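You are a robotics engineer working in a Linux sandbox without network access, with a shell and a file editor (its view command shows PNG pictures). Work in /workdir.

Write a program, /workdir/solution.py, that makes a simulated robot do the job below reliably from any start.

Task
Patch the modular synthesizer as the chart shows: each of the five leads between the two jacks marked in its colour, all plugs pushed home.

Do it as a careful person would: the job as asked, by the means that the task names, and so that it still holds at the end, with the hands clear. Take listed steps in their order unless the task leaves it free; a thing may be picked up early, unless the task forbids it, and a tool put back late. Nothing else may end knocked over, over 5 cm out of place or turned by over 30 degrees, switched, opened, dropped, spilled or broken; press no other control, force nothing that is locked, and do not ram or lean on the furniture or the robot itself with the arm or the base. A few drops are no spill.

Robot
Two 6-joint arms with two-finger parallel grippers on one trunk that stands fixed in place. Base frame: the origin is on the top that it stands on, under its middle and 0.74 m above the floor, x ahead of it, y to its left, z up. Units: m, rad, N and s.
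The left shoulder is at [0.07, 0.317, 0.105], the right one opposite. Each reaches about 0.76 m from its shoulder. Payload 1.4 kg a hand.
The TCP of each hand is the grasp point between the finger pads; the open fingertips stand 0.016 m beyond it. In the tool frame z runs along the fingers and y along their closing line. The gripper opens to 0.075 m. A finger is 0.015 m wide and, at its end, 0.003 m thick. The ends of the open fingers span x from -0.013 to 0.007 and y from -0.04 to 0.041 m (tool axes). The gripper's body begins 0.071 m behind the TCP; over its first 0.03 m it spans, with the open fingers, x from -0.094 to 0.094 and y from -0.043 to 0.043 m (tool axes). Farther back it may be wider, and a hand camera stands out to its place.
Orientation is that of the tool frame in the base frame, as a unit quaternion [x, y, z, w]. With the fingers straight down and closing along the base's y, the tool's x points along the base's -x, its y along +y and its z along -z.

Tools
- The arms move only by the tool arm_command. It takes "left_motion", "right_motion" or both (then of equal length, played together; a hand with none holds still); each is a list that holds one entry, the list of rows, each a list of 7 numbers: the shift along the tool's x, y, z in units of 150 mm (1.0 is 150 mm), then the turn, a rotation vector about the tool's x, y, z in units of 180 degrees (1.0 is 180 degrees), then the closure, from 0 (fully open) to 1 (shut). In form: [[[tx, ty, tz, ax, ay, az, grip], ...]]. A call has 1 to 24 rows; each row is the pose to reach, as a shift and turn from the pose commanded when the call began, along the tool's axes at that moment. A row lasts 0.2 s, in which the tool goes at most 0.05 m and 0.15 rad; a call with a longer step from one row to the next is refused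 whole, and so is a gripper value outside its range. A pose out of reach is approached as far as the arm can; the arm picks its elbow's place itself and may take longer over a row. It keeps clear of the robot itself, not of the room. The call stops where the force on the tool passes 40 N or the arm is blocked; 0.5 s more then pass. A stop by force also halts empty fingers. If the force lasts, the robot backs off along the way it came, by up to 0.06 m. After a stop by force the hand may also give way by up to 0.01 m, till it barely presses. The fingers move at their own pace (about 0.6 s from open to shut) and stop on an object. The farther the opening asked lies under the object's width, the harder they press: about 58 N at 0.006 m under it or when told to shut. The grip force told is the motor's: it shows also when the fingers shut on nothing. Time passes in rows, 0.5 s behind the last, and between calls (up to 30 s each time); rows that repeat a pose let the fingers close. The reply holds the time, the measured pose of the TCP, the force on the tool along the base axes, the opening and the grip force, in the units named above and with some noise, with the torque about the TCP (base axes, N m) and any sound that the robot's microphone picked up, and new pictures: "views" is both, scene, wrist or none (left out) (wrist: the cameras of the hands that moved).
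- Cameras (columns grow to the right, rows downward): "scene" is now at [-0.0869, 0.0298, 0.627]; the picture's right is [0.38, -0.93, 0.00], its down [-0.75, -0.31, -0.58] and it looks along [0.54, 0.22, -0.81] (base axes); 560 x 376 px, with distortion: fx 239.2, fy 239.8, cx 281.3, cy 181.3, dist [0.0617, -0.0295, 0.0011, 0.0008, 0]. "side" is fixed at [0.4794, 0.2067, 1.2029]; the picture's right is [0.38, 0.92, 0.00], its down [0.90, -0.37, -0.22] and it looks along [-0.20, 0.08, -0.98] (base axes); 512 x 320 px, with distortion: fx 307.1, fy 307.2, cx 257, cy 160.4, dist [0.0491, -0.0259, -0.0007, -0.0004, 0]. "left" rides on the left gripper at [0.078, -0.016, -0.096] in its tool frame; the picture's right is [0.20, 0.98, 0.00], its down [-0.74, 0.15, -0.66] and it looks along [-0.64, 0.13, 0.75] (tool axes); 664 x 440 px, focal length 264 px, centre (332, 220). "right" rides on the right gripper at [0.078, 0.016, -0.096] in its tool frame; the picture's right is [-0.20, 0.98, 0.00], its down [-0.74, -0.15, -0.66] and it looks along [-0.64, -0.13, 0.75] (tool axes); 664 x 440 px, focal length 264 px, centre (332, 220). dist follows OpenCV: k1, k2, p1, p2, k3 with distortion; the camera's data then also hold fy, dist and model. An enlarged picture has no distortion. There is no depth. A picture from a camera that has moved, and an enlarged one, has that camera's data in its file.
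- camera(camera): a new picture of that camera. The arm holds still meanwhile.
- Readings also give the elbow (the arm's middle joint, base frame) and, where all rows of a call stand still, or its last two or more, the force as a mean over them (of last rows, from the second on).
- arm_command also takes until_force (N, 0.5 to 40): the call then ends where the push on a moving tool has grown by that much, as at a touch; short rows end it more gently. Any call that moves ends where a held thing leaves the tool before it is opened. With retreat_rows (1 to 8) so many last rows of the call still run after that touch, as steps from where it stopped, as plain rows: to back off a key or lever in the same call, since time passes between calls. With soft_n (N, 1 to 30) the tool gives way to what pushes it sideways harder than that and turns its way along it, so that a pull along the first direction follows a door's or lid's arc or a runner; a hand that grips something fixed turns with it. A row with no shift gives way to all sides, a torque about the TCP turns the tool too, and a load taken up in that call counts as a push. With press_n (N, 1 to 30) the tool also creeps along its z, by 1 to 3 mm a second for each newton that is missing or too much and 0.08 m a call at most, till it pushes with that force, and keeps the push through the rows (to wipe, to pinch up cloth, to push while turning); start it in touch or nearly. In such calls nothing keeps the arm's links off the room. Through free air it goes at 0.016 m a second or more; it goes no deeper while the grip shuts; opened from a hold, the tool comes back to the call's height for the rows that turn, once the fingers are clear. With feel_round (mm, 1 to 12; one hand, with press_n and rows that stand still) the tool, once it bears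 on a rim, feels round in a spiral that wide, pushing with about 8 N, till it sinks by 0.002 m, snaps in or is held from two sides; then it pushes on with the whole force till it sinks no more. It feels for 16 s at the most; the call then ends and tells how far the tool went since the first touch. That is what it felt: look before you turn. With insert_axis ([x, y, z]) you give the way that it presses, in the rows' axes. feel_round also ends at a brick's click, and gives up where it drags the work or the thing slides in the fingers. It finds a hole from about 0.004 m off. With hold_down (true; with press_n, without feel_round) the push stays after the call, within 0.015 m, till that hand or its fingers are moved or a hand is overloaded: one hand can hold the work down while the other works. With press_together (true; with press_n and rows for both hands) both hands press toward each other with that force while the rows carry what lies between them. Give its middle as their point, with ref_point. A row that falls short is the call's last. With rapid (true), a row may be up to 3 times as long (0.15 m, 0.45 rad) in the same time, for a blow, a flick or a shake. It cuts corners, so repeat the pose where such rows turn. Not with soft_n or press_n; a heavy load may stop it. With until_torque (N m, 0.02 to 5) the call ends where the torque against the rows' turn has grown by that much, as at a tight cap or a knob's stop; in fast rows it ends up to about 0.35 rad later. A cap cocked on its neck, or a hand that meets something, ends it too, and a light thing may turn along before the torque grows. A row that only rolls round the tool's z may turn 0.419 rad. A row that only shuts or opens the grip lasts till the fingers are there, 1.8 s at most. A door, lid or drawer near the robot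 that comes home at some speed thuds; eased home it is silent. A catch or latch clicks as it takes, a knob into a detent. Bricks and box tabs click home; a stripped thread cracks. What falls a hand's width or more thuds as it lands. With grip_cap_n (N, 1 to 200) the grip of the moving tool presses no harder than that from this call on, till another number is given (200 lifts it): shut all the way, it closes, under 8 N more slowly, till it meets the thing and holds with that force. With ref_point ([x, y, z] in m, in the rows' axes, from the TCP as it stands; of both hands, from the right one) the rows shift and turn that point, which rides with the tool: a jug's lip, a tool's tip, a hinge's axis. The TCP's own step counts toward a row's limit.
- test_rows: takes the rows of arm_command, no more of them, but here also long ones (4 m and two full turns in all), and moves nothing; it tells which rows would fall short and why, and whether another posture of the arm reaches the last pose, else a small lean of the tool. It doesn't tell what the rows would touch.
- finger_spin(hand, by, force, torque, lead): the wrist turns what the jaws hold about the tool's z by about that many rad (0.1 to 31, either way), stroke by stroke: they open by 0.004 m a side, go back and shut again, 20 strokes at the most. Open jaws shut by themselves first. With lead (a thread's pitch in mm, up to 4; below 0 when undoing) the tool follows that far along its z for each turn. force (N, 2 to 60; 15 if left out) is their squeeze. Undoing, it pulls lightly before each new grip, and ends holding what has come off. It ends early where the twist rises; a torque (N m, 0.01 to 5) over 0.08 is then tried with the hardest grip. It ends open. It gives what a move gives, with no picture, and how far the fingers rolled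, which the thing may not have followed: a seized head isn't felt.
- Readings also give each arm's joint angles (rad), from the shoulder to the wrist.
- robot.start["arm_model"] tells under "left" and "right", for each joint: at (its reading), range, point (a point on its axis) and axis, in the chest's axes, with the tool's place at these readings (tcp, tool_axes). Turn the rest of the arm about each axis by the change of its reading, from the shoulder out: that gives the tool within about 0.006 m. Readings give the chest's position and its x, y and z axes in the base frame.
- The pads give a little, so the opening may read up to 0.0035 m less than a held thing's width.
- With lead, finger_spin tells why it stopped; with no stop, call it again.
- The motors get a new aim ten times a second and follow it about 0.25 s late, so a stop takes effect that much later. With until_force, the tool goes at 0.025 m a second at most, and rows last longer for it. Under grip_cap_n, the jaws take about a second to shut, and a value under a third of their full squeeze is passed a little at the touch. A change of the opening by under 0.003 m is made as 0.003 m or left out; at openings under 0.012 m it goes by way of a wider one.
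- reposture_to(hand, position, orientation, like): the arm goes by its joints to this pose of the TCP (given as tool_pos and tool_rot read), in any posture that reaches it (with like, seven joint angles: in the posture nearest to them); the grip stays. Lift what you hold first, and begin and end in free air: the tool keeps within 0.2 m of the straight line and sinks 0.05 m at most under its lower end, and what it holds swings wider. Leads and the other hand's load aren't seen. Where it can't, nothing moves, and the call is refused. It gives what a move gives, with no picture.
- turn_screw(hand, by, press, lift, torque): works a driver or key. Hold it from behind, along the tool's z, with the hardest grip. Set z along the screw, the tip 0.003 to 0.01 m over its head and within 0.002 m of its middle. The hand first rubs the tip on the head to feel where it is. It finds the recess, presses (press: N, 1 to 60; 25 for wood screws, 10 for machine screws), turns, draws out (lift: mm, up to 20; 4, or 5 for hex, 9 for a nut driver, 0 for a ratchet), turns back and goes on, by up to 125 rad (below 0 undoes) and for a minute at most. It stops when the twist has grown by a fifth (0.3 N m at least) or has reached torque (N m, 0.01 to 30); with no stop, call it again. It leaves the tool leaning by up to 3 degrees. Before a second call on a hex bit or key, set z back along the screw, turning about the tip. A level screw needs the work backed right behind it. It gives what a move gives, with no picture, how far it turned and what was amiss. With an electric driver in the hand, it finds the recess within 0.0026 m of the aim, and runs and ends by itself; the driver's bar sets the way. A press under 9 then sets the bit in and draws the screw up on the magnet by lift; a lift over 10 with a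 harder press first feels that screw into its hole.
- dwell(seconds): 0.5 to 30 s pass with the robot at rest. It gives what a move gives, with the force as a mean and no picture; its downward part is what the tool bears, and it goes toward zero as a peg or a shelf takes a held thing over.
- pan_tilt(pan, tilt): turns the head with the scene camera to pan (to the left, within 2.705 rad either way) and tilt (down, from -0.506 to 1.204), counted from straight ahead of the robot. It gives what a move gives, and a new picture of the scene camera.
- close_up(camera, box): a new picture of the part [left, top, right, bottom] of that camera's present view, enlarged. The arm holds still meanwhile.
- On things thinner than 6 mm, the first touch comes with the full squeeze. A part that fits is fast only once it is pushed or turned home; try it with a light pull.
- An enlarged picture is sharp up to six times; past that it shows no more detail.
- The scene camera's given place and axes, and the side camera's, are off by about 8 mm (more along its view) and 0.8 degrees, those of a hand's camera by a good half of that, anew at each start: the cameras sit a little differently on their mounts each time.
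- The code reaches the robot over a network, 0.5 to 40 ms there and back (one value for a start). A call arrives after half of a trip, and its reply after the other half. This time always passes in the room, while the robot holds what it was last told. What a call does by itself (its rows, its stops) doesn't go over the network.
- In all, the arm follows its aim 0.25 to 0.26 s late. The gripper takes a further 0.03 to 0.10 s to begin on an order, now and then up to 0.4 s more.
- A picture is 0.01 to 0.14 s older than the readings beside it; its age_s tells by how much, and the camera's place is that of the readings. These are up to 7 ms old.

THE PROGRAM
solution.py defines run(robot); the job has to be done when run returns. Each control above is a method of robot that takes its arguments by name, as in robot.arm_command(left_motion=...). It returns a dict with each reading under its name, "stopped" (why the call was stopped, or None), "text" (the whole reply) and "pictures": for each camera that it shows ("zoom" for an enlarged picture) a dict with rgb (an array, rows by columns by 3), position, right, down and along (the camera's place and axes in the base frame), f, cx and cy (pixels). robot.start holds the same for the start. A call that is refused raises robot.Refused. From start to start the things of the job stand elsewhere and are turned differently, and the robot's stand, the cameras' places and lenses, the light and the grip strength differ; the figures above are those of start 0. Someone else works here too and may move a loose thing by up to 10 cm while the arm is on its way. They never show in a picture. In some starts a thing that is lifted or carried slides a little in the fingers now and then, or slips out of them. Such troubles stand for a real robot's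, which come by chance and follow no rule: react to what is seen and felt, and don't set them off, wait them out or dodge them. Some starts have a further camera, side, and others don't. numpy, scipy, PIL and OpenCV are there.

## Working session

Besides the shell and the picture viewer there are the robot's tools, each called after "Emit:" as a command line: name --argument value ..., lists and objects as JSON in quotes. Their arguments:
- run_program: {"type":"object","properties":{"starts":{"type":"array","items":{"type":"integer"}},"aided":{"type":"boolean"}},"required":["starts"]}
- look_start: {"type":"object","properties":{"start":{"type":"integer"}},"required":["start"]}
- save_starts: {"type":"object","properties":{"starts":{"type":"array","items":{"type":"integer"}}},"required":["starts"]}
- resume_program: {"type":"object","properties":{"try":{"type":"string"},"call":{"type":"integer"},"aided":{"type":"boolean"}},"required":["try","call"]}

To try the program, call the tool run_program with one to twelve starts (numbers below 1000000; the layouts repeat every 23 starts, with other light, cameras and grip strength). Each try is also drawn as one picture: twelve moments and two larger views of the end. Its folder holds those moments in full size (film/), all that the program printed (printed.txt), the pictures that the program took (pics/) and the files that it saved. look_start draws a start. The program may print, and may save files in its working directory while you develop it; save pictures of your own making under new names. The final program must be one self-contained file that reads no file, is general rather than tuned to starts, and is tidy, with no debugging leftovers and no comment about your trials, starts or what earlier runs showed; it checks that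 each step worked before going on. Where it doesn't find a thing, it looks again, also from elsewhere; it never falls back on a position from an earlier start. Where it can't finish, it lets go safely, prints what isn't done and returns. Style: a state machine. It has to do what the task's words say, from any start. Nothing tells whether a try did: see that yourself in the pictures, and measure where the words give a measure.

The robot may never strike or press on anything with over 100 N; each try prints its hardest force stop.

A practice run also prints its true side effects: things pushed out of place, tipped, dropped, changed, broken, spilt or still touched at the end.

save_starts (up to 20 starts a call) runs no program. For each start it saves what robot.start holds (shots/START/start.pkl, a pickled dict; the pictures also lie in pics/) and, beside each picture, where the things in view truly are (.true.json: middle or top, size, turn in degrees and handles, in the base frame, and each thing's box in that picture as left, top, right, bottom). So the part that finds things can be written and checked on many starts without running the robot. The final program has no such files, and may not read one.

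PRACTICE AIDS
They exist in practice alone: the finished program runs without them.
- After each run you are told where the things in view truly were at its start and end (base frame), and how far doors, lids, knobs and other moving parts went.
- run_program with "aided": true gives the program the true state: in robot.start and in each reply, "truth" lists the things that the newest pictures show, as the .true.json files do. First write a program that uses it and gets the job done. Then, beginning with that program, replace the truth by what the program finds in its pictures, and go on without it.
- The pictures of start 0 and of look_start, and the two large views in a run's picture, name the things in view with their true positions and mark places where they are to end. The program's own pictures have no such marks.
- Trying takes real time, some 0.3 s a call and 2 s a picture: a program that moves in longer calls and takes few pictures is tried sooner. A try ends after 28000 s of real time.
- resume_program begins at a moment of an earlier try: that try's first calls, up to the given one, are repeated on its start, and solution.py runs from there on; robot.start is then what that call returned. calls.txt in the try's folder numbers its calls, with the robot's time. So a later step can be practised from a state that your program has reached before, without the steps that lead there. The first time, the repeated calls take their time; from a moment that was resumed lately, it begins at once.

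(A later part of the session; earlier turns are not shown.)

```bash
cd /workdir && sed -n 1,420p src/h_job.py
```

```text
# ------------------------------------------------------------------ the job

ORDER = ["yellow", "purple", "green", "blue", "red"]
HOME_RISE, SNAG_LAG, STUCK_LAG, CLEAR_HEIGHT = 0.0017, 0.012, 0.013, 0.21
MOST_STEPS, MOST_HITCHES, MOST_SETBACKS = 1500, 12, 40
# The least opening that the fingers read when they have shut on each part of a lead.
THINNEST = {PINCH_AT: 0.0100, CORD_AT: 0.0006, SHAFT_AT: 0.0024}
# A plug that lies farther out than this may swing off the table when its lead is taken by the other end.
BRINK = 0.37
# Places round the synthesizer to look at, in the panel's frame.
SPOTS = [(0.14, 0.34), (0.06, 0.23), (0.06, -0.23), (0.12, -0.40), (0.2, 0.48), (-0.1, 0.28), (-0.1, -0.28)]
# Ways out from under a cord: a move towards the camera's side (m), a lean that way and a turn (degrees).
SHEDS = [(0.10, 25, 0), (-0.10, -35, 0), (0.03, 10, 70), (0.03, 10, -70), (-0.06, -35, 50), (-0.06, -35, -50)]


def post(arm, direction, reach, height, tilt):
    """A pose with the hand stretched out from its arm's foot, tipped outwards by `tilt` degrees."""
    return Pose(arm.kin.base + reach * heading(direction) + UP * height, hand_rot(direction + np.pi, -np.radians(tilt)))


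def plumb_line(arm, heights):
    """The poses within reach at these heights over the arm's aim."""
    return [pose for pose in (arm.kin.eased(arm.aim.shifted(UP * height)) for height in heights) if pose]


class Job:
    """The state machine. Each state is a method that returns the next state, or None at the end."""

    def __init__(self, robot):
        self.robot, self.head = robot, Head(robot)
        self.left, self.right = Arm(robot, "left"), Arm(robot, "right")
        self.room = Room([self.left, self.right])
        self.rest = {self.left: post(self.left, 1.52, 0.36, 0.18, 17), self.right: post(self.right, -0.26, 0.22, 0.22, 20)}
        self.marked, self.whereabouts, self.home = {}, {}, set()
        self.hitches, self.tries, self.presses, self.setbacks, self.snags = Counter(), Counter(), Counter(), 0, 0
        self.clutter, self.eyes, self.shunned_rots, self.shunned_spots = np.zeros((0, 3)), [], [], []
        self.arm, self.pinch_at = self.left, PINCH_AT
        self.colour = self.jack = self.grip = self.held = self.cord = None
        self.panel = self.head_panel = self.stance = self.outwards = None
        self.depth, self.farther = 0.0, np.zeros(3)
        self.sighted, self.in_doubt, self.inspected = False, False, True

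    # -- helpers

    def attempt(self, step, most):
        """Count a try at a step for the present plug."""
        self.tries[step] += 1
        if self.tries[step] > most:
            raise Hitch(f"too many tries to {step}")

    def holding(self):
        return self.arm.jaws == 0 and THINNEST[self.pinch_at] < self.arm.opening < 0.0165

    def seated_ends(self):
        return [jack for jack in self.marked[self.colour] if jack in self.room.seated]

    def cord_in_front(self):
        """Whether the cord has to lie on the camera's side; behind the fingers, one that runs sideways jams the swing."""
        return bool(self.seated_ends() or self.tries["jammed"])

    def proceed(self, arm, path):
        """Follow a path in stretches, the shortest among the cords; back off where something holds the hand back."""
        laden = self.held is not None and arm is self.arm
        path, k = [arm.aim] + path, 1
        while k < len(path):
            free = takewhile(lambda pose: not self.room.may_hook(arm, pose), path[k - 1:k + (3 if laden else 8)])
            end = k + max(len(list(free)) - 1, 1)
            arm.follow(path[k:end], step=0.045, turn=0.145)
            if np.linalg.norm(arm.pose.p - arm.aim.p) > SNAG_LAG:
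                arm.follow(path[max(k - 3, 0):end][::-1], step=0.045, turn=0.145)
                if np.linalg.norm(arm.pose.p - arm.aim.p) > SNAG_LAG:
                    arm.settle()
                raise Snag(arm)
            if laden:
                self.cord = self.cord.moved(arm.aim)
            k = end

    def travel(self, arm, goal):
        laden = self.held is not None and arm is self.arm
        path = goal and self.room.route(arm, goal, *((self.held, self.cord) if laden else ()))[0]
        if not path:
            raise Hitch("no way there")
        self.proceed(arm, path)
        if np.linalg.norm(arm.pose.p - goal.p) > 0.025:
            raise Hitch("the arm did not get there")

    def make_way(self, arm):
        """Take the other arm out of this one's way."""
        if arm is self.left and np.linalg.norm(self.right.aim.p - self.rest[self.right].p) > 0.03:
            self.travel(self.right, self.rest[self.right])
        if arm is self.right and (self.left.aim.p[1] < 0.25 or self.left.aim.p[2] < 0.15):
            self.travel(self.left, post(self.left, 0.3, 0.24, 0.27, 30))

    def go_to_rest(self):
        for arm in (self.right, self.left):
            self.travel(arm, self.rest[arm])

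    def pinch(self, grip, steps):
        """From just above a grip, go along the fingers till their tips bear, at most `steps` beyond it, and shut them."""
        arm, ahead = grip.arm, grip.arm.pose.R[:, 2]
        arm.shift(ahead * (LOW + 0.004 * bool(steps)), step=0.008)
        for _ in range(steps):
            if arm.lag(ahead) > 0.0045:
                break
            arm.shift(ahead * 0.003)
        if steps or arm.lag(ahead) > 0.0045:
            preload = 0.0025 + (grip.opening / 2 - grip.radius) * abs(arm.pose.R[2, 1])
            arm.shift(ahead * (preload - arm.lag(ahead)))
        self.pinch_at = grip.at
        arm.set_jaws(0.0, hold=2, grip_cap_n=200)

    def meet_case(self, pivot, wanted):
        """Push the lightly held plug on till its tip is felt or seen to bear on the case; tells the swing from there."""
        arm, pitch = self.left, pitch_in_hand(self.held)
        arm.go(pivot.pose(0, 0.003), step=0.008)
        for _ in range(4):
            with suppress(Hitch):
                self.measure_held()
            if arm.lag(pivot.push) > 0.005 or pivot.sign * (pitch - pitch_in_hand(self.held)) > 0.12:
                break
            arm.shift(pivot.push * 0.009, step=0.005)
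        ahead = (arm.pose.out(self.held.tip) - pivot.spot) @ pivot.push
        return Pivot(self.held, wanted, (pivot.spot + ahead * pivot.push) * [1, 1, 0], pivot.push, pivot.leans[0], pivot.sign)

    def swing(self, pivot, wanted):
        """Push the lightly held plug through its swing, as far as it goes with ease."""
        arm, beyond = self.left, 0.004
        for shares in ((0.1, 0.2, 0.3), (0.4, 0.5), (0.6, 0.7), (0.8, 0.9), (1.0,)):
            self.held = plug_in_hand(self.colour, wanted + 0.1 * pivot.sign, pivot.pinch, pivot.length)
            if shares[0] > 0.1 and arm.lag(pivot.push) > STUCK_LAG:
                return
            arm.follow([pivot.pose(share, beyond) for share in shares], step=0.007, turn=0.06)
        expected = self.held
        for _ in range(3):
            self.measure_held()
            short = pivot.sign * (pitch_in_hand(self.held) - wanted)
            if short < 0.06 or arm.lag(pivot.push) > STUCK_LAG + 0.004 * (short < 0.3):
                return
            arm.shift(pivot.push * min(short * pivot.length, 0.012), step=0.005)
            self.held = expected

    def push(self, rest, sunk, force):
        """Push the held plug down its jack, `sunk` below the command `rest`; tells how far below that it is then."""
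        return self.left.bear(rest, self.held.middle, -self.panel.R[:, 2], sunk, force)

    def measure_held(self):
        """See how the plug sits in the hand; where a cord or a shadow hides it, it is taken to sit as it did just before.

        `farther` corrects its distance from the camera, where a picture tells least.
        """
        arm = self.left
        if not self.holding():
            raise Hitch("the plug has left the fingers")
        view = arm.look(arm.pose.out(self.held.point(0.040)), 3.6)
        view.pose = arm.mount
        held = held_plug(view, self.held.shifted(-self.farther))
        if self.held.score > 0.6 and held.score < (0.4 if held.axis @ self.held.axis > 0.85 else 0.7):
            self.held.score -= 0.1
        elif held.score < 0.4:
            raise Hitch("no plug seen in the hand")
        else:
            self.held = held.shifted(self.farther)
            if held.score > 0.8:
                arm.pinch = arm.pinch + 0.5 * (pinch_on(held) - arm.pinch) * [0, 1, 0]

    def measure_panel(self, reach=0.0):
        """Find the panel in the left hand's picture; `reach` is how far it may be from where it was seen last."""
        view, jacks = self.left.look(), self.room.free_jacks()
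        guess = search_panel(view, self.panel, jacks, reach, 0.15) if reach else self.panel
        panel, seen = fit_panel(view, guess, jacks, 0.1 if reach else 0.02)
        if seen:
            self.panel = panel
        elif reach:
            raise Hitch("the jacks are not seen")
        return view

    def room_near(self, arm, place):
        """The room as a hand sees it, if the case is near a place and in its sight."""
        room, jacks = self.room, self.room.free_jacks()
        if room.case_distance(place) > 0.06:
            return room
        view = arm.look()
        panel, seen = fit_panel(view, search_panel(view, room.panel, jacks, 0.02, 0.05), jacks, 0.04)
        return room.as_seen(panel) if len(seen) > 3 and np.linalg.norm(panel.into(place) - room.panel.into(place)) < 0.028 else room

    def tip_over_jack(self):
        return self.panel.into(self.left.pose.out(self.held.tip)) - jack_place(self.jack)

    def has_entered(self):
        """Look whether the held plug's tip is down in its jack, and note it if so."""
        self.measure_panel()
        *aside, height = self.tip_over_jack()
        if height < -0.0055 and np.hypot(*aside) < 0.008:
            self.room.seated[self.jack], self.depth = self.colour, -height
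        return self.jack in self.room.seated

    def choose_grip(self, plugs, room, view=None):
        """Choose a plug, a hand and a grip, to put it in or else to move it; tells whether there is any.

        With the `view` from over the present grip, the choice heeds what lies round the plug and stays near that grip.
        """
        best, detour, present = (np.inf, None), 1.0 + self.tries["move the plug"], view and self.grip
        colours = [colour for colour in ORDER if colour != self.colour or not self.seated_ends()]
        ways = [(self.left, PINCH_AT, True, 0.0)]
        ways += [(arm, at, False, detour + 1.2 * (at != PINCH_AT)) for at in RADIUS_AT for arm in room.arms]
        for plug in plugs:
            around = room.as_seen(room.panel.shifted(room.intrusion(plug)))
            litter = litter_round(view, plug, colours) if view else ()
            risk = 2 * (1 - plug.score) + 3 * any(other.middle[0] > max(plug.middle[0], BRINK) for other in plugs)
            for arm, at, to_insert, extra in ways:
                for gaps, narrow in pad_gaps(at):
                    grip = Grip(arm, plug, at, gaps, to_insert)
                    cost = risk + extra + narrow + 0.6 * self.tries[arm.side, at]
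                    cost += 0.3 * bool(present and (arm, at) != (present.arm, present.at))
                    if cost < best[0]:
                        effort, grip.pose = best_grip(around, grip, 3.0 * self.cord_in_front(),
                                                      present.pose.R if present and arm is present.arm else None,
                                                      self.shunned_rots, litter, best[0] - cost)
                        best = (cost + effort, grip) if grip.pose else best
        if best[1]:
            self.grip, self.whereabouts[self.colour] = best[1], best[1].plug.middle
        return bool(best[1])

    def choose_cord(self, cords):
        """Choose a grip on one of these caught cords, another at each try, and the way to draw it; tells whether there is any."""
        panel, turn = self.room.panel, self.presses[self.jack] - 1
        for k in range(turn, turn + len(cords)):
            point, way, side = cords[k % len(cords)]
            lead = Plug(None, point + (CORD_AT - BARREL_MIDDLE) * way, way).moved(panel)
            self.grip = Grip(self.left, lead, CORD_AT, pad_gaps(CORD_AT)[0][0], False)
            _, self.grip.pose = best_grip(self.room, self.grip, present=self.left.pose.R)
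            if self.grip.pose:
                self.outwards = panel.R @ unit((side + 0.3 * way) * [1, 1, 0] + 0.6 * UP)
                return True
        return False

    def views(self):
        """Pictures of the table, first of where the present lead is likely to be, each with the area that it shows."""
        room, likely = self.room, self.whereabouts.get(self.colour)
        right_side = room.panel.out([0.06, -0.33, -PANEL_Z])
        if likely is None or room.panel.into(likely)[1] < -CASE_Y:
            self.make_way(self.left)
            yield self.head.look(right_side, 0.26), right_side, 0.32
        spots = [room.panel.out([x, y, -PANEL_Z]) for x, y in SPOTS]
        if likely is not None:
            spots = [likely, likely] + sorted(spots, key=lambda spot: np.linalg.norm(spot - likely))
        for spot in spots:
            arm = self.left if self.left.kin.radius(spot) < self.right.kin.radius(spot) + 0.1 else self.right
            self.make_way(arm)
            pose = lookout(room, arm, spot, self.eyes)
            if pose:
                self.travel(arm, pose)
                self.eyes.append(pose.out(arm.mount.p))
                yield arm.look(spot, 1.1), spot, 0.2
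        self.go_to_rest()
        for centre, radius in ((room.panel.p, 0.2), (right_side, 0.3)):
            yield self.head.look(centre, radius), centre, radius + 0.05

    # -- states

    def survey(self):
        """Find the synthesizer and read the chart; if that fails, with the left arm elsewhere and in a wider view."""
        self.go_to_rest()
        for aside, radius in ((0.0, 0.26), (0.0, 0.36), (0.13, 0.3), (-0.13, 0.3)):
            view, guess = self.head.look([0.28, 0.26 + aside, 0.09], radius), Pose([0.21, 0.26 + aside, PANEL_Z], np.eye(3))
            panel, seen = fit_panel(view, search_panel(view, guess, JACKS, 0.13, 0.25), JACKS, 0.01)
            reading = read_chart(view, panel) if len(seen) >= 13 else None
            if reading:
                lift = UP * (PANEL_Z - panel.p[2])
                self.head_panel, self.room.panel = panel, Pose(panel.p + lift, exp_rot(UP * bearing(panel.R[:, 0])))
                self.room.chart, self.marked = reading[0].shifted(lift), reading[1]
                return self.choose_lead
            self.travel(self.left, post(self.left, 1.75, 0.42, 0.14, 20))
        return self.finish

    def choose_lead(self):
        if not self.marked:
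            return self.survey
        self.tries.clear()
        leads = [colour for colour in ORDER
                 if self.hitches[colour] < MOST_HITCHES and not self.home.issuperset(self.marked[colour])]
        if self.in_doubt or not leads and not self.inspected:
            return self.inspect
        if not leads:
            return self.finish
        self.colour, self.inspected = min(leads, key=lambda colour: self.hitches[colour] // 5), False
        self.jack = next((jack for jack in self.seated_ends() if jack not in self.home), None)
        return self.revisit if self.jack else self.search

    def search(self):
        self.attempt("find the plug", 6)
        for view, centre, half in self.views():
            if self.choose_grip(self.room.loose_plugs(view, self.colour, centre, half)[:2], self.room):
                self.clutter = self.room.clutter(view, self.colour)
                return self.approach
        self.hitches[self.colour] += 2
        raise Hitch("no plug found that can be taken")

    def approach(self):
        """Come over the plug, and choose the grip anew by what the hand sees there."""
        self.attempt("reach the plug", 10)
        before, place = self.grip, self.grip.plug.middle
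        arm = self.arm = before.arm
        self.make_way(arm)
        arm.jaws = WORK_OPENING
        self.travel(arm, hover_pose(arm, before.pose))
        view = arm.look(place, 1.5)
        plugs = self.room.loose_plugs(view, self.colour, place, 0.09, before.plug)[:2]
        if not (plugs and self.choose_grip(plugs, self.room_near(arm, plugs[0].middle), view)):
            self.shunned_rots.append(before.pose.R)
            return self.search
        return self.close_in if self.grip.is_near(before) else self.approach

    def close_in(self):
        """Come down to just over the plug, and look once more."""
        arm, plug = self.arm, self.grip.plug
        arm.jaws = self.grip.opening
        arm.go(backed(self.grip.command(), LOW))
        plugs = self.room.loose_plugs(arm.look(plug.middle, 2.0), self.colour, plug.middle, 0.04, plug)
        misses = [np.linalg.norm(seen.middle - plug.middle) + 0.02 * np.linalg.norm(seen.axis - plug.axis) for seen in plugs]
        if plugs and min(misses) < 0.02:
            self.grip = self.grip.renewed(self.room, plugs[np.argmin(misses)])
        elif plugs and plugs[0].score > plug.score - 0.1 and self.choose_grip(plugs[:1], self.room):
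            arm.go(hover_pose(arm, arm.aim.shifted(LOW * arm.aim.R[:, 2])))
            return self.approach
        arm.go(backed(self.grip.command(), LOW))
        arm.go(arm.corrected(backed(self.grip.command(), LOW)))
        return self.take

    def take(self):
        arm, grip, self.snags, self.farther = self.arm, self.grip, 0, np.zeros(3)
        way_up = [backed(grip.command(), LOW), hover_pose(arm, grip.command())]
        self.pinch(grip, min(2 * self.tries[arm.side, grip.at], 4) if grip.afloat(self.room) else 5)
        if not self.holding():
            self.tries[arm.side, grip.at] += 1
            self.shunned_rots.append(grip.pose.R)
            arm.set_jaws(max(grip.opening, arm.opening + 0.006))
            arm.follow(way_up)
            return self.approach
        self.held = plug_in_hand(self.colour, pitch_in_hand(grip.plug.moved(grip.pose.inverse())), arm.pinch, grip.at)
        seated, self.shunned_rots = self.seated_ends(), []
        end = self.room.jack_point(seated[0], PLUG_LENGTH - SHAFT_LENGTH) if seated else grip.plug.point(0.15)
        self.cord = Cord(arm.kin, arm.aim, end, bool(seated), wrap(bearing(-grip.plug.axis) - bearing(end - arm.aim.p)))
        self.proceed(arm, way_up)
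        if not self.holding():
            raise Hitch("the plug has left the fingers")
        return self.choose_jack if grip.to_insert else self.lay_down

    def lay_down(self):
        """Put the held plug on the table, where the left hand can take it afresh."""
        self.attempt("move the plug", 4)
        arm = self.arm
        drop = best_drop(self.room, arm, self.held, self.cord, self.clutter, self.cord_in_front())
        if drop is None:
            raise Hitch("no place to lay the plug")
        plug = self.held.moved(drop)
        self.travel(arm, hover_pose(arm, drop))
        self.whereabouts[self.colour] = plug.middle
        arm.follow([backed(drop, LOW), drop], step=0.012)
        arm.set_jaws(WORK_OPENING)
        self.held = None
        arm.follow([backed(drop, LOW), hover_pose(arm, drop)])
        if self.in_doubt:
            return self.lift_clear
        self.make_way(self.left)
        plug = Plug(self.colour, plug.middle * [1, 1, 0] + UP * BARREL_RADIUS, heading(bearing(plug.axis)), 1.0)
        return self.approach if self.choose_grip([plug], self.room) else self.search

    def choose_jack(self):
        """The first plug of a lead goes where it leaves the second one near the case, with cord to spare."""
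        side = np.sign(self.room.panel.into(self.grip.plug.middle)[1])
        free = [jack for jack in self.marked[self.colour] if jack not in self.room.seated]
        self.jack = min(free, key=lambda jack: abs(CASE_Y - side * jack_place(jack)[1] - 0.11))
        self.measure_held()
        return self.turn_plug

    def turn_plug(self):
        """Swing the plug in the fingers, against a side of the case, till it points along them."""
        arm, room, swings = self.left, self.room, self.tries["turn the plug"]
        inwards = -heading(arm.kin.outward(room.jack_point(self.jack)))
        panel = self.panel if self.tries["meet the jack"] else room.panel.shifted(0.008 * inwards)
        wanted = np.radians(np.interp(arm.kin.radius(panel.out(jack_place(self.jack))), [0.09, 0.145], [0, 7]))
        if -0.25 < pitch_in_hand(self.held) < 0.5:
            ideal = plug_in_hand(self.colour, wanted, pinch_on(self.held), np.linalg.norm(self.held.tip - pinch_on(self.held)))
            cost, self.stance = best_stance(room, arm, panel, self.held, self.cord, self.jack)
            if cost < best_stance(room, arm, panel, ideal, self.cord, self.jack)[0] + 0.4 * (swings + 1):
                return self.carry
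        if swings > self.tries["jammed"] and pitch_in_hand(self.held) > 0.4:
            self.tries["jammed"] = swings
            return self.lay_down
        self.attempt("turn the plug", 5)
        pivot = best_pivot(room, arm, self.held, self.cord, wanted, self.clutter, self.shunned_spots)
        if pivot is None:
            raise Hitch("no room to turn the plug")
        self.travel(arm, pivot.pose(0, -0.022))
        arm.set_jaws(0.0, grip_cap_n=2)
        with suppress(Hitch):
            self.swing(self.meet_case(pivot, wanted), wanted)
        arm.set_jaws(0.0, hold=1, grip_cap_n=200)
        arm.shift(-pivot.push * (arm.lag(pivot.push) + 0.025), step=0.015)
        self.measure_held()
        if pitch_in_hand(self.held) < -0.25:
            self.shunned_spots.append(pivot.spot)
        return self.turn_plug

    def carry(self):
        arm, room = self.left, self.room
        self.panel, height = room.panel, 0.06 if room.seated else 0.035
        self.travel(arm, arm.kin.eased(upright_pose(room.panel, self.held, self.stance, self.jack, height), 0.03))
        arm.go(entry_pose(arm, room.panel, self.held, self.stance, self.jack, 0.02)[0], step=0.015)
        return self.take_aim

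    def take_aim(self):
        """Over the jack, see where the plug sits in the hand and where the panel lies under it."""
        self.attempt("meet the jack", 5)
        arm, pitch = self.left, pitch_in_hand(self.held)
        self.measure_held()
        self.measure_panel(0.025)
```

```bash
cd /workdir && sed -n 420,700p src/h_job.py
```

```text
        self.measure_panel(0.025)
        tipped = max(entry_pose(arm, self.panel, self.held, self.stance, self.jack, h)[1] for h in (0.004, -ENTRY_DEPTH))
        if abs(pitch_in_hand(self.held) - pitch) > 0.14 or tipped > MOST_TIPPED:
            self.proceed(arm, plumb_line(arm, (0.02, 0.04)))
            return self.turn_plug
        return self.align

    def align(self):
        """Bring the tip just over the jack, by the hand's camera."""
        arm, arm.snapped = self.left, False
        for height in (0.012, 0.008) + (0.0055,) * 5:
            arm.go(arm.corrected(entry_pose(arm, self.panel, self.held, self.stance, self.jack, height)[0]))
            touching = arm.lag(-UP) > 0.007
            if height < 0.006 or touching:
                self.measure_panel()
                miss = np.hypot(*self.tip_over_jack()[:2])
                if miss < 0.0008 or touching:
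                    break
        return self.enter if miss < 0.0025 else self.back_off

    def enter(self):
        """Feed the tip into the jack, as far as it goes with a light push."""
        arm, down = self.left, -self.panel.R[:, 2]
        arm.go(arm.corrected(entry_pose(arm, self.panel, self.held, self.stance, self.jack, -ENTRY_DEPTH)[0]), step=0.003)
        rest = arm.aim.shifted(-down * arm.lag(down, self.held.middle))
        if self.tip_over_jack()[2] < -0.003:
            self.push(rest, self.push(rest, 0.002, ENTRY_FORCE), 1.0)
        else:
            arm.go(rest, step=0.004)
        if self.has_entered():
            return self.check
        height, eye = self.tip_over_jack()[2], self.panel.into(arm.pose.out(arm.mount.p))[2]
        if abs(height) < 0.0055:
            change = (self.held.tip - arm.mount.p) * height / (eye - height)
            self.held, self.farther = self.held.shifted(change), self.farther + change
        return self.feel

    def feel(self):
        """Let the tip, which bears on the jack's rim, feel round for the hole."""
        arm = self.left
        with suppress(Hitch):
            arm.go(arm.aim, hold=2, press_n=ENTRY_FORCE, feel_round=4 + self.tries["meet the jack"],
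                   insert_axis=[float(v) for v in -self.panel.R[:, 2] @ arm.aim.R])
        arm.settle()
        return self.check if self.has_entered() else self.back_off

    def back_off(self):
        """Lift the tip off the panel for a new try; if it does not come up, it is in the jack after all."""
        arm, start = self.left, self.left.pose
        arm.go(start.shifted(0.006 * self.panel.R[:, 2]), step=0.004)
        if arm.lag(UP) > 0.0045 and np.hypot(*self.tip_over_jack()[:2]) < 0.005:
            arm.go(start)
            self.room.seated[self.jack], self.depth = self.colour, 0.009
            return self.check
        arm.follow([start.shifted(0.012 * self.panel.R[:, 2]),
                    entry_pose(arm, self.panel, self.held, self.stance, self.jack, 0.02)[0]], step=0.008)
        return self.take_aim

    def revisit(self):
        """Come down over a plug that stands in its jack but is not home."""
        arm, room = self.left, self.room
        self.arm, self.pinch_at, self.panel, self.depth, arm.snapped = arm, PINCH_AT, room.panel, ENTRY_DEPTH, False
        facings = arm.kin.outward(room.jack_point(self.jack)) + np.radians(np.arange(75, 286, 15))
        holds = press_holds(room, arm, room.panel, plug_in_hand(self.colour, 0.0), facings, self.jack)
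        if not holds:
            raise Hitch("the jack is out of reach")
        _, hold, R = cheapest(holds)
        self.make_way(arm)
        arm.jaws = REGRIP_OPENING
        self.travel(arm, arm.kin.eased(upright_pose(room.panel, hold, R, self.jack, 0.06), 0.03))
        arm.go(entry_pose(arm, room.panel, hold, R, self.jack, 0.03)[0], step=0.015)
        self.measure_panel(0.025)
        arm.go(arm.corrected(entry_pose(arm, self.panel, hold, R, self.jack, 0.0)[0]), step=0.008)
        self.held = hold
        return self.check

    def check(self):
        """Open the fingers, so that the plug stands free in its jack, and see whether it is home."""
        arm = self.left
        arm.set_jaws(REGRIP_OPENING + 0.002)
        view = self.measure_panel()
        plug = standing_plug(view, self.colour, self.panel, self.jack)
        self.sighted = plug.score > 0.4
        if self.sighted:
            self.depth = min(SHAFT_LENGTH - plug.rise, SHAFT_LENGTH)
        if arm.snapped and not (self.sighted and plug.rise > 2 * HOME_RISE) \
                or self.sighted and plug.rise < HOME_RISE and self.presses[self.jack] > 1:
            return self.withdraw
        if self.tries["press the plug home"] and self.depth > SHAFT_LENGTH - 0.008 \
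                and self.choose_cord(caught_cords(view, self.panel, self.jack)):
            return self.free_cord
        return self.regrip

    def free_cord(self):
        """Draw out the cord that is caught under the standing plug's barrel and keeps it from going home."""
        arm, self.held = self.left, None
        self.hitches[self.colour] += 1
        self.proceed(arm, plumb_line(arm, (0.02, 0.04)))
        self.travel(arm, hover_pose(arm, self.grip.pose))
        self.panel = self.room.panel
        self.measure_panel(0.025)
        low = backed(self.panel * self.room.panel.inverse() * self.grip.command(), LOW)
        arm.go(arm.corrected(low), step=0.015)
        arm.go(arm.corrected(low))
        self.pinch(self.grip, 4)
        if self.holding():
            rest, drawn = arm.pose.shifted(0.002 * UP), 0.0
            for force in np.arange(2.0, CORD_FORCE + 1, 2.0):
                drawn = max(arm.bear(rest, PINCH, self.outwards, drawn, force), 0.0)
                if drawn > 0.015:
                    break
            arm.go(Pose(arm.pose.p + 0.006 * UP, rest.R), step=0.008, turn=0.06)
        arm.set_jaws(REGRIP_OPENING)
        return self.lift_clear

    def regrip(self):
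        """Take the standing plug anew, so that the fingers do not jam it in the jack."""
        arm, room = self.left, self.room
        self.attempt("press the plug home", 5)
        facings = bearing(arm.pose.R[:, 0]) + np.radians(np.arange(-24, 25, 8))
        holds = [(cost + turn_between(R, arm.pose.R), hold, R)
                 for cost, hold, R in press_holds(room, arm, self.panel, self.held, facings, self.jack)]
        if not holds:
            raise Hitch("no room to press the plug")
        holds.sort(key=lambda option: option[0])
        for _, hold, R in holds[:12] + holds[:1]:
            if arm.reaches([pressing_pose(arm, self.panel, hold, R, self.jack, SHAFT_LENGTH, FULL_FORCE)]):
                break
        self.held = hold
        target = upright_pose(self.panel, hold, R, self.jack, -self.depth)
        arm.go(arm.corrected(target), step=0.006, turn=0.06)
        arm.go(arm.corrected(target))
        arm.set_jaws(0.0, hold=2)
        if self.holding():
            return self.press
        if self.depth == SHAFT_LENGTH and not self.sighted:
            del room.seated[self.jack]
            raise Hitch("the plug has left the jack")
        self.depth = SHAFT_LENGTH
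        return self.check

    def press(self):
        """Push straight down the jack, harder and harder, till the plug snaps home."""
        arm, arm.snapped = self.left, False
        rest, sunk, force = arm.aim, 0.0, ENTRY_FORCE
        self.presses[self.jack] += 1
        with suppress(Hitch):
            for _ in range(14):
                before, done = sunk, arm.snapped
                sunk = self.push(rest, sunk + 0.002, force)
                spare = MOST_FORCE - max(force, arm.force)
                if done or spare < 1.5 and sunk - before < 0.001 or self.depth + sunk > SHAFT_LENGTH + 0.008:
                    break
                force = max(force, 18.0) if arm.snapped else force + min(5.0 * (sunk - before < 0.003), spare)
            sunk = self.push(rest, sunk, 2.0)
        self.depth = min(self.depth + sunk, SHAFT_LENGTH)
        return self.check

    def withdraw(self):
        """Note the plug as home, and where the panel lies as the left arm reckons it."""
        room, level = self.room, least_rot(self.panel.R[:, 2], UP)
        place = self.left.pose.p + level @ (self.panel.p - self.left.pose.p)
        shift, turn = (place - room.panel.p) * [1, 1, 0], bearing(room.panel.R.T @ self.panel.R[:, 0])
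        share = 1.0 if abs(turn) > 0.04 or np.linalg.norm(shift) > 0.012 else 1.8 / (1 + len(room.seated))
        panel = Pose(room.panel.p + share * shift, exp_rot(UP * share * turn) @ room.panel.R)
        room.panel, room.chart = panel, room.chart if self.home else panel * room.panel.inverse() * room.chart
        self.home.add(self.jack)
        self.held, self.setbacks, self.eyes, self.shunned_spots = None, 0, [], []
        side = np.sign(room.panel.into(self.whereabouts.get(self.colour, room.panel.p))[1])
        self.whereabouts[self.colour] = room.panel.out([0.07, side * (CASE_Y + 0.07), -PANEL_Z])
        return self.lift_clear

    def lift_clear(self):
        """Raise the empty hand over the cords."""
        self.proceed(self.arm, plumb_line(self.arm, np.arange(0.02, CLEAR_HEIGHT + 0.01 - self.arm.aim.p[2], 0.02)))
        return self.choose_lead

    def shed(self):
        """Slip the hand out from under a cord that lies over it: sink, tip and move aside."""
        arm = self.arm
        ahead, lean, turn = SHEDS[self.snags % len(SHEDS)]
        self.snags += 1
        start, facing = arm.kin.eased(arm.aim, 0.0) or arm.pose, bearing(arm.aim.R[:, 0])
        for share in (1.0, 0.7, 0.4):
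            place = (start.p + share * ahead * heading(facing)) * [1, 1, 0] + 0.145 * UP
            goal = arm.kin.eased(Pose(place, hand_rot(facing + share * np.radians(turn), share * np.radians(lean))))
            if goal and self.room.clearance(arm, goal, arm.jaws) > 0.005:
                self.proceed(arm, arm.kin.sweep([start, goal]))
                break
        return self.lift_clear

    def recover(self):
        """After a hitch: lay a held plug on the table or, failing that, on what is below it; open the fingers."""
        arm = self.arm
        if self.held is not None and self.holding() and self.jack not in self.room.seated:
            self.tries["recover"] += 1
            if self.tries["recover"] == 1:
                self.tries["move the plug"] = 0
                arm.set_jaws(0.0, grip_cap_n=200)
                self.proceed(arm, plumb_line(arm, (0.015, 0.03)))
                return self.lay_down
            if self.tries["recover"] == 2:
                self.proceed(arm, list(takewhile(lambda pose: self.room.clearance(arm, pose, 0.014, self.held) > 0.002,
                                                 plumb_line(arm, -np.arange(0.01, 0.3, 0.01)))))
        if self.held is not None:
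            self.whereabouts[self.colour], self.held = arm.pose.p * [1, 1, 0], None
        arm.set_jaws(WORK_OPENING, grip_cap_n=200)
        return self.lift_clear

    def inspect(self):
        """With the arms out of the way, see whether the synthesizer has moved and how the plugs sit."""
        room = self.room
        self.go_to_rest()
        self.in_doubt, self.inspected = False, True
        view = self.head.look(room.panel.p + 0.02 * UP, 0.18)
        panel, rings = fit_panel(view, search_panel(view, self.head_panel, room.free_jacks(), 0.1, 0.2), JACKS, 0.01)
        if len(rings.keys() & room.free_jacks()) < 0.6 * len(room.free_jacks()):
            return self.choose_lead
        shift, turn = (panel.p - self.head_panel.p) * [1, 1, 0], bearing(self.head_panel.R.T @ panel.R[:, 0])
        if np.linalg.norm(shift) > 0.007 or abs(turn) > 0.04:
            self.head_panel, room.panel = panel, Pose(room.panel.p + shift, exp_rot(UP * turn) @ room.panel.R)
        for colour, jack in ((colour, jack) for colour in ORDER for jack in self.marked[colour]):
            plug, bare = standing_plug(view, colour, panel, jack), rings.get(jack, 0) > 0.85
            if bare and plug.score < 0.4:
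                room.seated.pop(jack, None)
                self.home.discard(jack)
            elif plug.score > 0.6 and not bare:
                room.seated[jack] = colour
                if plug.rise > 2 * HOME_RISE:
                    self.home.discard(jack)
        return self.choose_lead

    def finish(self):
        self.go_to_rest()
        return None

    def after(self, trouble):
        """The state that follows a hitch."""
        self.setbacks, self.in_doubt = self.setbacks + 1, bool(self.marked)
        if self.setbacks > MOST_SETBACKS and self.held is None:
            return None
        if isinstance(trouble, Snag) and self.held is None:
            self.arm = trouble.args[0]
            if self.room.seated and self.arm is self.left:
                return self.shed
        self.hitches[self.colour] += 1
        return self.recover

    def report(self):
        if not self.marked:
            print("Not done: the synthesizer or its chart was not found, so no lead is patched.")
        for colour, jacks in self.marked.items():
            missing = sum(jack not in self.home for jack in jacks)
            if missing:
                print(f"Not done: {missing} of the {colour} lead's two plugs not home.")


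def run(robot):
    job = Job(robot)
    state, steps = job.survey, 0
    while state is not None:
        steps += 1
        if steps == MOST_STEPS:
            job.hitches.update(dict.fromkeys(ORDER, MOST_HITCHES))
        try:
            state = state()
        except (Hitch, robot.Refused) as trouble:
            state = job.after(trouble)
    job.report()
```

```bash
cd /workdir && cat src/g_plan.py
```

```text
# ------------------------------------------------------------------ choosing grips and places

WORK_OPENING, REGRIP_OPENING, HOVER, LOW = 0.033, 0.024, 0.065, 0.022
MOST_PITCH, LAST_SLANT, MOST_TIPPED = np.radians([104, 14, 13])
ENTRY_DEPTH, ENTRY_FORCE, FULL_FORCE, MOST_FORCE, CORD_FORCE = 0.012, 9.0, 30.0, 37.0, 12.0


def cheapest(options):
    return min(options, key=lambda option: option[0])


def tightness(gap):
    """The cost of coming near to things."""
    return 40 * np.maximum(0.015 - gap, 0)


def backed(pose, distance):
    """The pose drawn back along the fingers."""
    return pose.shifted(-distance * pose.R[:, 2])


class Grip:
    """How the hand of `arm` takes a plug, `at` a distance behind its tip; `gaps` are those to the two open pads.

    With `to_insert`, the plug is to be swung along the fingers and put in; otherwise it is only to be moved.
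    """

    def __init__(self, arm, plug, at, gaps, to_insert, pose=None):
        self.arm, self.plug, self.at, self.gaps, self.to_insert, self.pose = arm, plug, at, gaps, to_insert, pose
        self.point, self.radius = plug.point(at), RADIUS_AT[at]
        self.opening = 2 * self.radius + sum(gaps)

    def afloat(self, room):
        """Whether the lead hangs so high there that the fingers need not go down to what is under it."""
        return self.point[2] - room.level_at(self.point) > (0.022 if abs(self.plug.axis[2]) > 0.35 else 0.04)

    def places(self, room, rots):
        """For each orientation, the tool's place with the lead between the pads and, unless it is afloat, the fingertips down."""
        places = self.point - rots @ (PINCH + [0, (self.gaps[0] - self.gaps[1]) / 2, 0])
        if self.afloat(room):
            return places + 0.004 * rots[:, :, 2]
        corners = [(x, y * (self.radius + 0.001), FINGERTIP) for x in (-0.011, 0.005) for y in (-1, 1)]
        sunk = max(room.level_at(self.point), self.point[2] - 0.011) - places[:, 2] - (rots[:, 2] @ np.transpose(corners)).min(axis=1)
        return places - (sunk / np.maximum(-rots[:, 2, 2], 0.5))[:, None] * rots[:, :, 2]

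    def command(self):
        """The tool pose, set off by as much as the camera sees the pads off their place."""
        return self.pose.shifted(self.pose.R @ (PINCH - self.arm.pinch))

    def renewed(self, room, plug):
        """The same grip on the plug as it is seen now."""
        grip = Grip(self.arm, plug, self.at, self.gaps, self.to_insert)
        grip.pose = Pose(grip.places(room, self.pose.R[None])[0], self.pose.R)
        return grip

    def is_near(self, other):
        return self.arm is other.arm and turn_between(self.pose.R, other.pose.R) < 0.6 \
            and np.linalg.norm(self.pose.p - other.pose.p) < 0.06

    def litter_cost(self, litter, rots):
        """The cost of other leads' parts that lie under the fingers or between them."""
        x, y = (rots[:, :, k] @ (litter - self.point).T for k in (0, 1))
        low, high = self.radius + np.array(self.gaps) + 0.004
        return np.minimum(0.06 * np.sum((np.abs(x) < 0.012) & (y > -low) & (y < high), axis=1), 4.0)


def pad_gaps(at):
    """The ways to open the fingers round a part of a lead, each with its cost: wide, narrow, or close on one side."""
    wide = WORK_OPENING / 2 - RADIUS_AT[at]
    return [((wide, wide), 0.0), ((0.005, 0.005), 0.4), ((0.0015, 0.009), 0.7), ((0.009, 0.0015), 0.7)]


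def hover_pose(arm, pose):
    """From where a grip's pose is approached: back along the fingers, tipped as far as the reach demands."""
    return arm.kin.eased(backed(pose, HOVER)) or backed(pose, LOW)


def grip_room(room, arm, pose, opening):
    """The least gap on the way down to a grip's pose."""
    if arm.kin.slack(pose) < 0.04 or arm.kin.slack(backed(pose, LOW)) < 0.02:
        return -1.0
    gap = room.clearance(arm, pose, opening, touching=True)
    if gap < 0:
        return gap
    return min(gap, *(room.clearance(arm, *stage, touching=True) for stage in
                      ((pose, 0.004), (backed(pose, LOW), opening), (hover_pose(arm, pose), opening))))


GRIP_ROTS = np.array([exp_rot(heading(facing) * roll) @ hand_rot(facing, lean)
                      for facing in np.radians(np.arange(0, 360, 8)) for lean in np.radians(np.arange(-40, 31, 8))
                      for roll in np.radians(np.arange(-32, 33, 8))])


def best_grip(room, grip, forwards=0.0, present=None, shunned=(), litter=(), limit=np.inf):
    """The cost and tool pose of the best way to make a grip, if there is one that costs less than `limit`.

    `forwards` is the cost of having the tip of a plug to insert on the camera's side. The hand's orientation
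    stays near the `present` one and away from those `shunned`, and the fingers keep off the `litter`.
    """
    arm, axis = grip.arm, grip.plug.axis
    rots = exp_rot(UP * bearing(axis)) @ GRIP_ROTS
    x, y, z = (axis @ rots).T
    skew, pitch, roll = np.abs(np.arcsin(np.clip(y, -1, 1))), np.arctan2(x, z), np.abs(np.arcsin(rots[:, 2, 1]))
    end_on = np.abs(rots @ unit(backed(Pose(PINCH, np.eye(3)), -2 * LOW).p - arm.mount.p) @ axis)
    costs = 1.0 * skew + 2.5 * skew ** 2 + (0.4 if grip.afloat(room) else 1.0) * (1.2 * roll + 2 * roll ** 2) \
        + 0.3 * np.abs(np.arcsin(rots[:, 2, 0])) + 12 * np.maximum(end_on - 0.87, 0) + np.where(skew > 0.55, np.inf, 0)
    if grip.to_insert:
        costs += 0.6 * np.maximum(np.abs(pitch) - 1.25, 0) + 0.2 * (pitch < -0.2) + forwards * (pitch > 0.4) \
            + np.where(np.abs(pitch) > MOST_PITCH, np.inf, 0)
    if present is not None:
        costs += 0.3 * turn_between(rots, present)
    for R in shunned:
        costs += 0.5 * (turn_between(rots, R) < 0.4)
    rots, costs = rots[costs < limit], costs[costs < limit]
    if len(litter):
        costs += grip.litter_cost(litter, rots)
    places, (spheres, radii) = grip.places(room, rots), hand_spheres(arm, Pose(0 * UP, np.eye(3)), grip.opening)
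    points = places[:, None] + np.swapaxes(rots @ spheres.T, 1, 2)
    gaps = (np.minimum(room.distance(points), room.case_distance(points) + BRUSH * (radii < 0.006)) - radii)
    gaps = gaps[:, 8 * bool(room.level_at(grip.point)):].min(axis=1)
    bounds, best = costs + np.where(gaps > 0, tightness(gaps), np.inf), (limit, None)
    for k in np.argsort(bounds):
        if bounds[k] >= best[0]:
            break
        pose = Pose(places[k], rots[k])
        gap = grip_room(room, arm, pose, grip.opening)
        if gap > 0:
            best = cheapest([best, (costs[k] + tightness(gap) + 2 * max(0.12 - arm.kin.slack(backed(pose, LOW)), 0), pose)])
    return best


def best_drop(room, arm, held, cord, clutter, outwards):
    """The tool pose that lays a held plug on the table, at a free place that the left hand reaches with ease.

    With `outwards`, the plug points away from that arm, whose hand can then take it with the cord on the camera's side.
    """
    left, now = room.arms[0], held.moved(arm.pose)
    places, rots = [], []
    for x in np.arange(-0.06, 0.13, 0.02):
        for y in np.outer([-1, 1], CASE_Y + np.arange(0.06, 0.19, 0.02)).ravel():
            place = room.panel.out([x, y, -PANEL_Z])
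            cost = 1.5 * np.linalg.norm(place - now.middle) + 2 * (abs(y) - CASE_Y) \
                + 8 * max(abs(left.kin.radius(place) - 0.31) - 0.05, 0)
            cost += 20 * cord.fixed * max(np.linalg.norm(place - cord.end) - 0.7 * CORD_LENGTH, 0)
            if len(clutter):
                cost += 20 * max(0.055 - np.linalg.norm(clutter - place, axis=1).min(), 0)
            places.append((cost, place))
    for facing in bearing(arm.pose.R[:, 0]) + np.radians(np.arange(0, 360, 15)):
        for lean in np.radians(np.arange(-40, 31, 10)):
            R = hand_rot(facing, lean)
            rots.append((0.35 * turn_between(R, arm.pose.R) + 1.5 * abs((R @ held.axis)[2]), R))
    costs = np.add.outer([cost for cost, _ in places], [cost for cost, _ in rots])
    pointing = np.array([bearing(R @ held.axis) for _, R in rots])
    for row, (_, place) in zip(costs, places):
        row += 0.6 * cord.fixed * np.abs(wrap(pointing - bearing(place - cord.end))) \
            + 3 * outwards * np.maximum(np.abs(wrap(pointing - left.kin.outward(place))) - 1.5, 0)
    best = (np.inf, None)
    for i, j in zip(*np.unravel_index(np.argsort(costs, axis=None)[:6000], costs.shape)):
        if costs[i, j] >= best[0]:
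            break
        R = rots[j][1]
        drop = Pose(places[i][1] - R @ held.middle, R)
        lowest = min(drop.out([held.tip, held.point(PLUG_LENGTH)])[:, 2].min() - 0.003, -BARREL_RADIUS,
                     drop.out([(x, 0, FINGERTIP) for x in (-0.011, 0.005)])[:, 2].min())
        drop = drop.shifted(-UP * lowest)
        gap = grip_room(room, arm, drop, WORK_OPENING) - BRUSH
        if gap > 0.003:
            ends = drop.out([held.tip, held.point(PLUG_LENGTH + 0.02)])
            cost = costs[i, j] + 30 * max(0.012 - gap, 0) + 30 * max(0.025 - room.case_distance(ends).min(), 0) \
                + 20 * cord.moved(drop).strain(held)
            best = cheapest([best, (cost, drop)])
    return best[1]


def lookout(room, arm, spot, earlier):
    """A pose with a clear view of the table round a spot, from elsewhere than the `earlier` eyes."""
    around = spot * [1, 1, 0] + grid(*[np.linspace(-0.08, 0.08, 7)] * 2).reshape(-1, 3)
    around = around[room.case_distance(around) > 0.005]
    sight, options = arm.mount.R @ unit([0, -0.2, 1]), []
    for facing, lean, distance in product(np.radians(np.arange(0, 360, 15)), np.radians(np.arange(-36, 37, 12)), (0.26, 0.33)):
        R = hand_rot(facing, lean)
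        eye = spot - distance * R @ sight
        pose = Pose(eye - R @ arm.mount.p, R)
        cost = 2 * (1 + (R @ sight)[2]) + distance + 0.5 * np.linalg.norm(pose.p - arm.aim.p) \
            + 0.1 * abs(arm.kin.facing(pose) - arm.kin.facing(arm.aim)) + 5 * max(0.12 - pose.p[2], 0) \
            + sum(8 * max(0.12 - np.linalg.norm(eye - other), 0) for other in earlier)
        options.append((cost + 3 * (1 - room.in_sight(eye, around, 0).sum() / max(len(around), 1)), pose))
    for _, pose in sorted(options, key=lambda option: option[0]):
        if arm.kin.slack(pose) > 0.1 and room.clearance(arm, pose, arm.jaws) > 0.025 \
                and room.cord_distance(hand_spheres(arm, pose, arm.jaws)[0]).min() > 0.01:
            return pose
    return None


class Pivot:
    """A swing of a lightly held plug about its tip, which bears on a side of the case, till it is nearly upright.

    The hand pushes along `push`. Slants of the plug and leans of the fingers are counted towards it.
    """

    def __init__(self, held, wanted, spot, push, first_lean, sign=None):
        self.pinch, self.push = pinch_on(held), push
        self.length = np.linalg.norm(held.tip - self.pinch)
        self.spot = spot + UP * np.clip(0.082 - self.length, 0.031, 0.042)
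        self.sign = sign or np.sign(pitch_in_hand(held) - wanted)
        self.leans = first_lean, LAST_SLANT - self.sign * wanted
        self.slant = self.sign * pitch_in_hand(held) + first_lean

    def pose(self, share, beyond=0.0):
        """The tool pose after a share of the swing, pushed on by `beyond`."""
        slant = np.interp(share, [0, 0.8], [max(self.slant, LAST_SLANT), LAST_SLANT])
        R = hand_rot(bearing(self.sign * self.push), self.sign * np.interp(share, [0.4, 1], self.leans))
        pinch = self.spot + self.length * (UP * np.cos(slant) - self.push * np.sin(slant))
        return Pose(pinch + beyond * self.push - R @ self.pinch, R)


def best_pivot(room, arm, held, cord, wanted, clutter, shunned):
    """The best way to swing a held plug to the pitch `wanted`, off the `shunned` spots; None if there is no room for it."""
    faces = [([x, side * (CASE_Y + 0.003)], [0, -side], 2 * abs(x - 0.04)) for side in (-1, 1) for x in np.arange(-0.04, 0.11, 0.02)]
    faces += [([CASE_X[0] - 0.003, y], [1, 0], 0.8 - 0.5 * cord.fixed) for y in np.outer([-1, 1], [0.10, 0.12, 0.135]).ravel()]
    options = []
    for (place, inwards, cost), skew, lean in product(faces, np.radians(np.arange(-36, 37, 9)), np.radians(np.arange(-30, 21, 10))):
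        pivot = Pivot(held, wanted, room.panel.out([*place, -PANEL_Z]), exp_rot(UP * skew) @ room.panel.R @ [*inwards, 0], lean)
        start = pivot.pose(0, -0.022)
        trailing = cord.moved(start)
        if LAST_SLANT < pivot.slant < 1.5 and trailing.strain(held) < 0.025:
            cost += 1.2 * max(pivot.slant - 0.95, 0) + 0.5 * abs(lean - pivot.leans[1]) + 0.5 * abs(skew) + skew ** 2 \
                + 2 * np.linalg.norm(start.p - arm.pose.p) + 25 * trailing.strain(held) + 0.15 * max(abs(trailing.winding) - np.pi, 0)
            cost += 0.5 * sum(np.linalg.norm((spot - pivot.spot)[:2]) < 0.03 for spot in shunned)
            cost += 0.6 * np.any(np.linalg.norm((clutter - pivot.spot + 0.02 * pivot.push)[:, :2], axis=1) < 0.03)
            options.append((cost, pivot))
    best = (np.inf, None)
    for cost, pivot in sorted(options, key=lambda option: option[0]):
        if cost >= best[0]:
            break
        slack = min(arm.kin.slack(pivot.pose(*at)) for at in ((0, -0.022), (0, 0.015), (1, 0.02), (1, -0.03)))
        if slack > 0.03:
            gap = min(room.clearance(arm, pivot.pose(*at), 0.014) + extra
                      for *at, extra in ((0, -0.022, 0), (0, 0, 0), (0.4, 0, 0.004), (1, 0, 0.008)))
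            if gap > 0:
                best = cheapest([best, (cost + 60 * max(0.014 - gap, 0) + 3 * max(0.1 - slack, 0), pivot)])
    return best[1]


def upright_pose(panel, held, R, jack, height):
    """The tool pose nearest to `R` that holds the plug square to the panel, its tip at a height over a jack."""
    R = least_rot(R @ held.axis, -panel.R[:, 2]) @ R
    return Pose(panel.out(jack_place(jack) + UP * height) - R @ held.tip, R)


def entry_pose(arm, panel, held, R, jack, height):
    """The upright pose, tipped about the plug's tip as little as the reach demands, and by what angle."""
    pose = upright_pose(panel, held, R, jack, height)
    tip, hinge = pose.out(held.tip), np.cross(heading(arm.kin.outward(pose.out(arm.kin.wrist))), UP)
    for angle in np.radians(sorted(np.arange(-7, 36), key=abs)):
        R = exp_rot(hinge * angle) @ pose.R
        if arm.kin.slack(Pose(tip - R @ held.tip, R)) > 0.02:
            return Pose(tip - R @ held.tip, R), abs(angle)
    return pose, np.inf


def pressing_pose(arm, panel, held, R, jack, depth, force):
    """The command that pushes the held plug straight down a jack, in which it is `depth` deep."""
    return arm.kin.loaded(upright_pose(panel, held, R, jack, -depth), held.middle, -force * panel.R[:, 2])


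def press_holds(room, arm, panel, held, facings, jack):
    """Ways to hold a plug that stands in a jack for pressing it home, as (cost, plug in the hand, orientation).

    `panel` is where the arm reckons the panel to be.
    """
    holds = []
    for facing, pitch in product(facings, np.radians(np.arange(-24, 25, 4))):
        hold = plug_in_hand(held.colour, pitch, pinch_on(held), PINCH_AT + 0.003)
        pose = upright_pose(panel, hold, hand_rot(facing, -pitch), jack, -SHAFT_LENGTH)
        gap = room.as_seen(panel).clearance(arm, pose, REGRIP_OPENING, ignore=jack, reach=-0.1)
        if gap > 0:
            slack = min(arm.kin.slack(pressing_pose(arm, panel, hold, pose.R, jack, SHAFT_LENGTH, FULL_FORCE)),
                        arm.kin.slack(pose.shifted((SHAFT_LENGTH - ENTRY_DEPTH) * UP)) + 0.05)
            cost = 0.8 * abs(pitch) + 60 * max(0.01 - gap, 0) + 6 * max(0.15 - slack, 0) + 20 * max(0.02 - slack, 0)
            holds.append((cost, hold, pose.R))
    return holds


def best_stance(room, arm, panel, held, cord, jack):
    """The cost and orientation of the hand's best stance for putting the held plug into a jack of the panel."""
    options = []
    for facing in arm.kin.outward(room.jack_point(jack)) + np.radians(np.arange(75, 286, 7)):
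        R = hand_rot(facing, -pitch_in_hand(held))
        (above, tipped), (entered, bent) = (entry_pose(arm, panel, held, R, jack, h) for h in (0.004, -ENTRY_DEPTH))
        gap = min(room.as_seen(panel).clearance(arm, pose, REGRIP_OPENING) for pose in (above, entered))
        if gap > 0 and max(tipped, bent) < MOST_TIPPED:
            slack = arm.kin.slack(arm.kin.loaded(entered, held.middle, -ENTRY_FORCE * UP))
            cost = 60 * max(0.012 - gap, 0) + 4 * max(0.12 - slack, 0) + 3 * tipped + 8 * bent
            trailing = cord.moved(above)
            options.append((cost + 0.15 * abs(trailing.winding) + 25 * trailing.strain(held), facing, R))
    best = (np.inf, None)
    for cost, facing, R in sorted(options, key=lambda option: option[0])[:10]:
        holds = press_holds(room, arm, panel, held, [facing], jack) if cost < best[0] else []
        if holds:
            best = cheapest([best, (cost + cheapest(holds)[0], R)])
    return best
```

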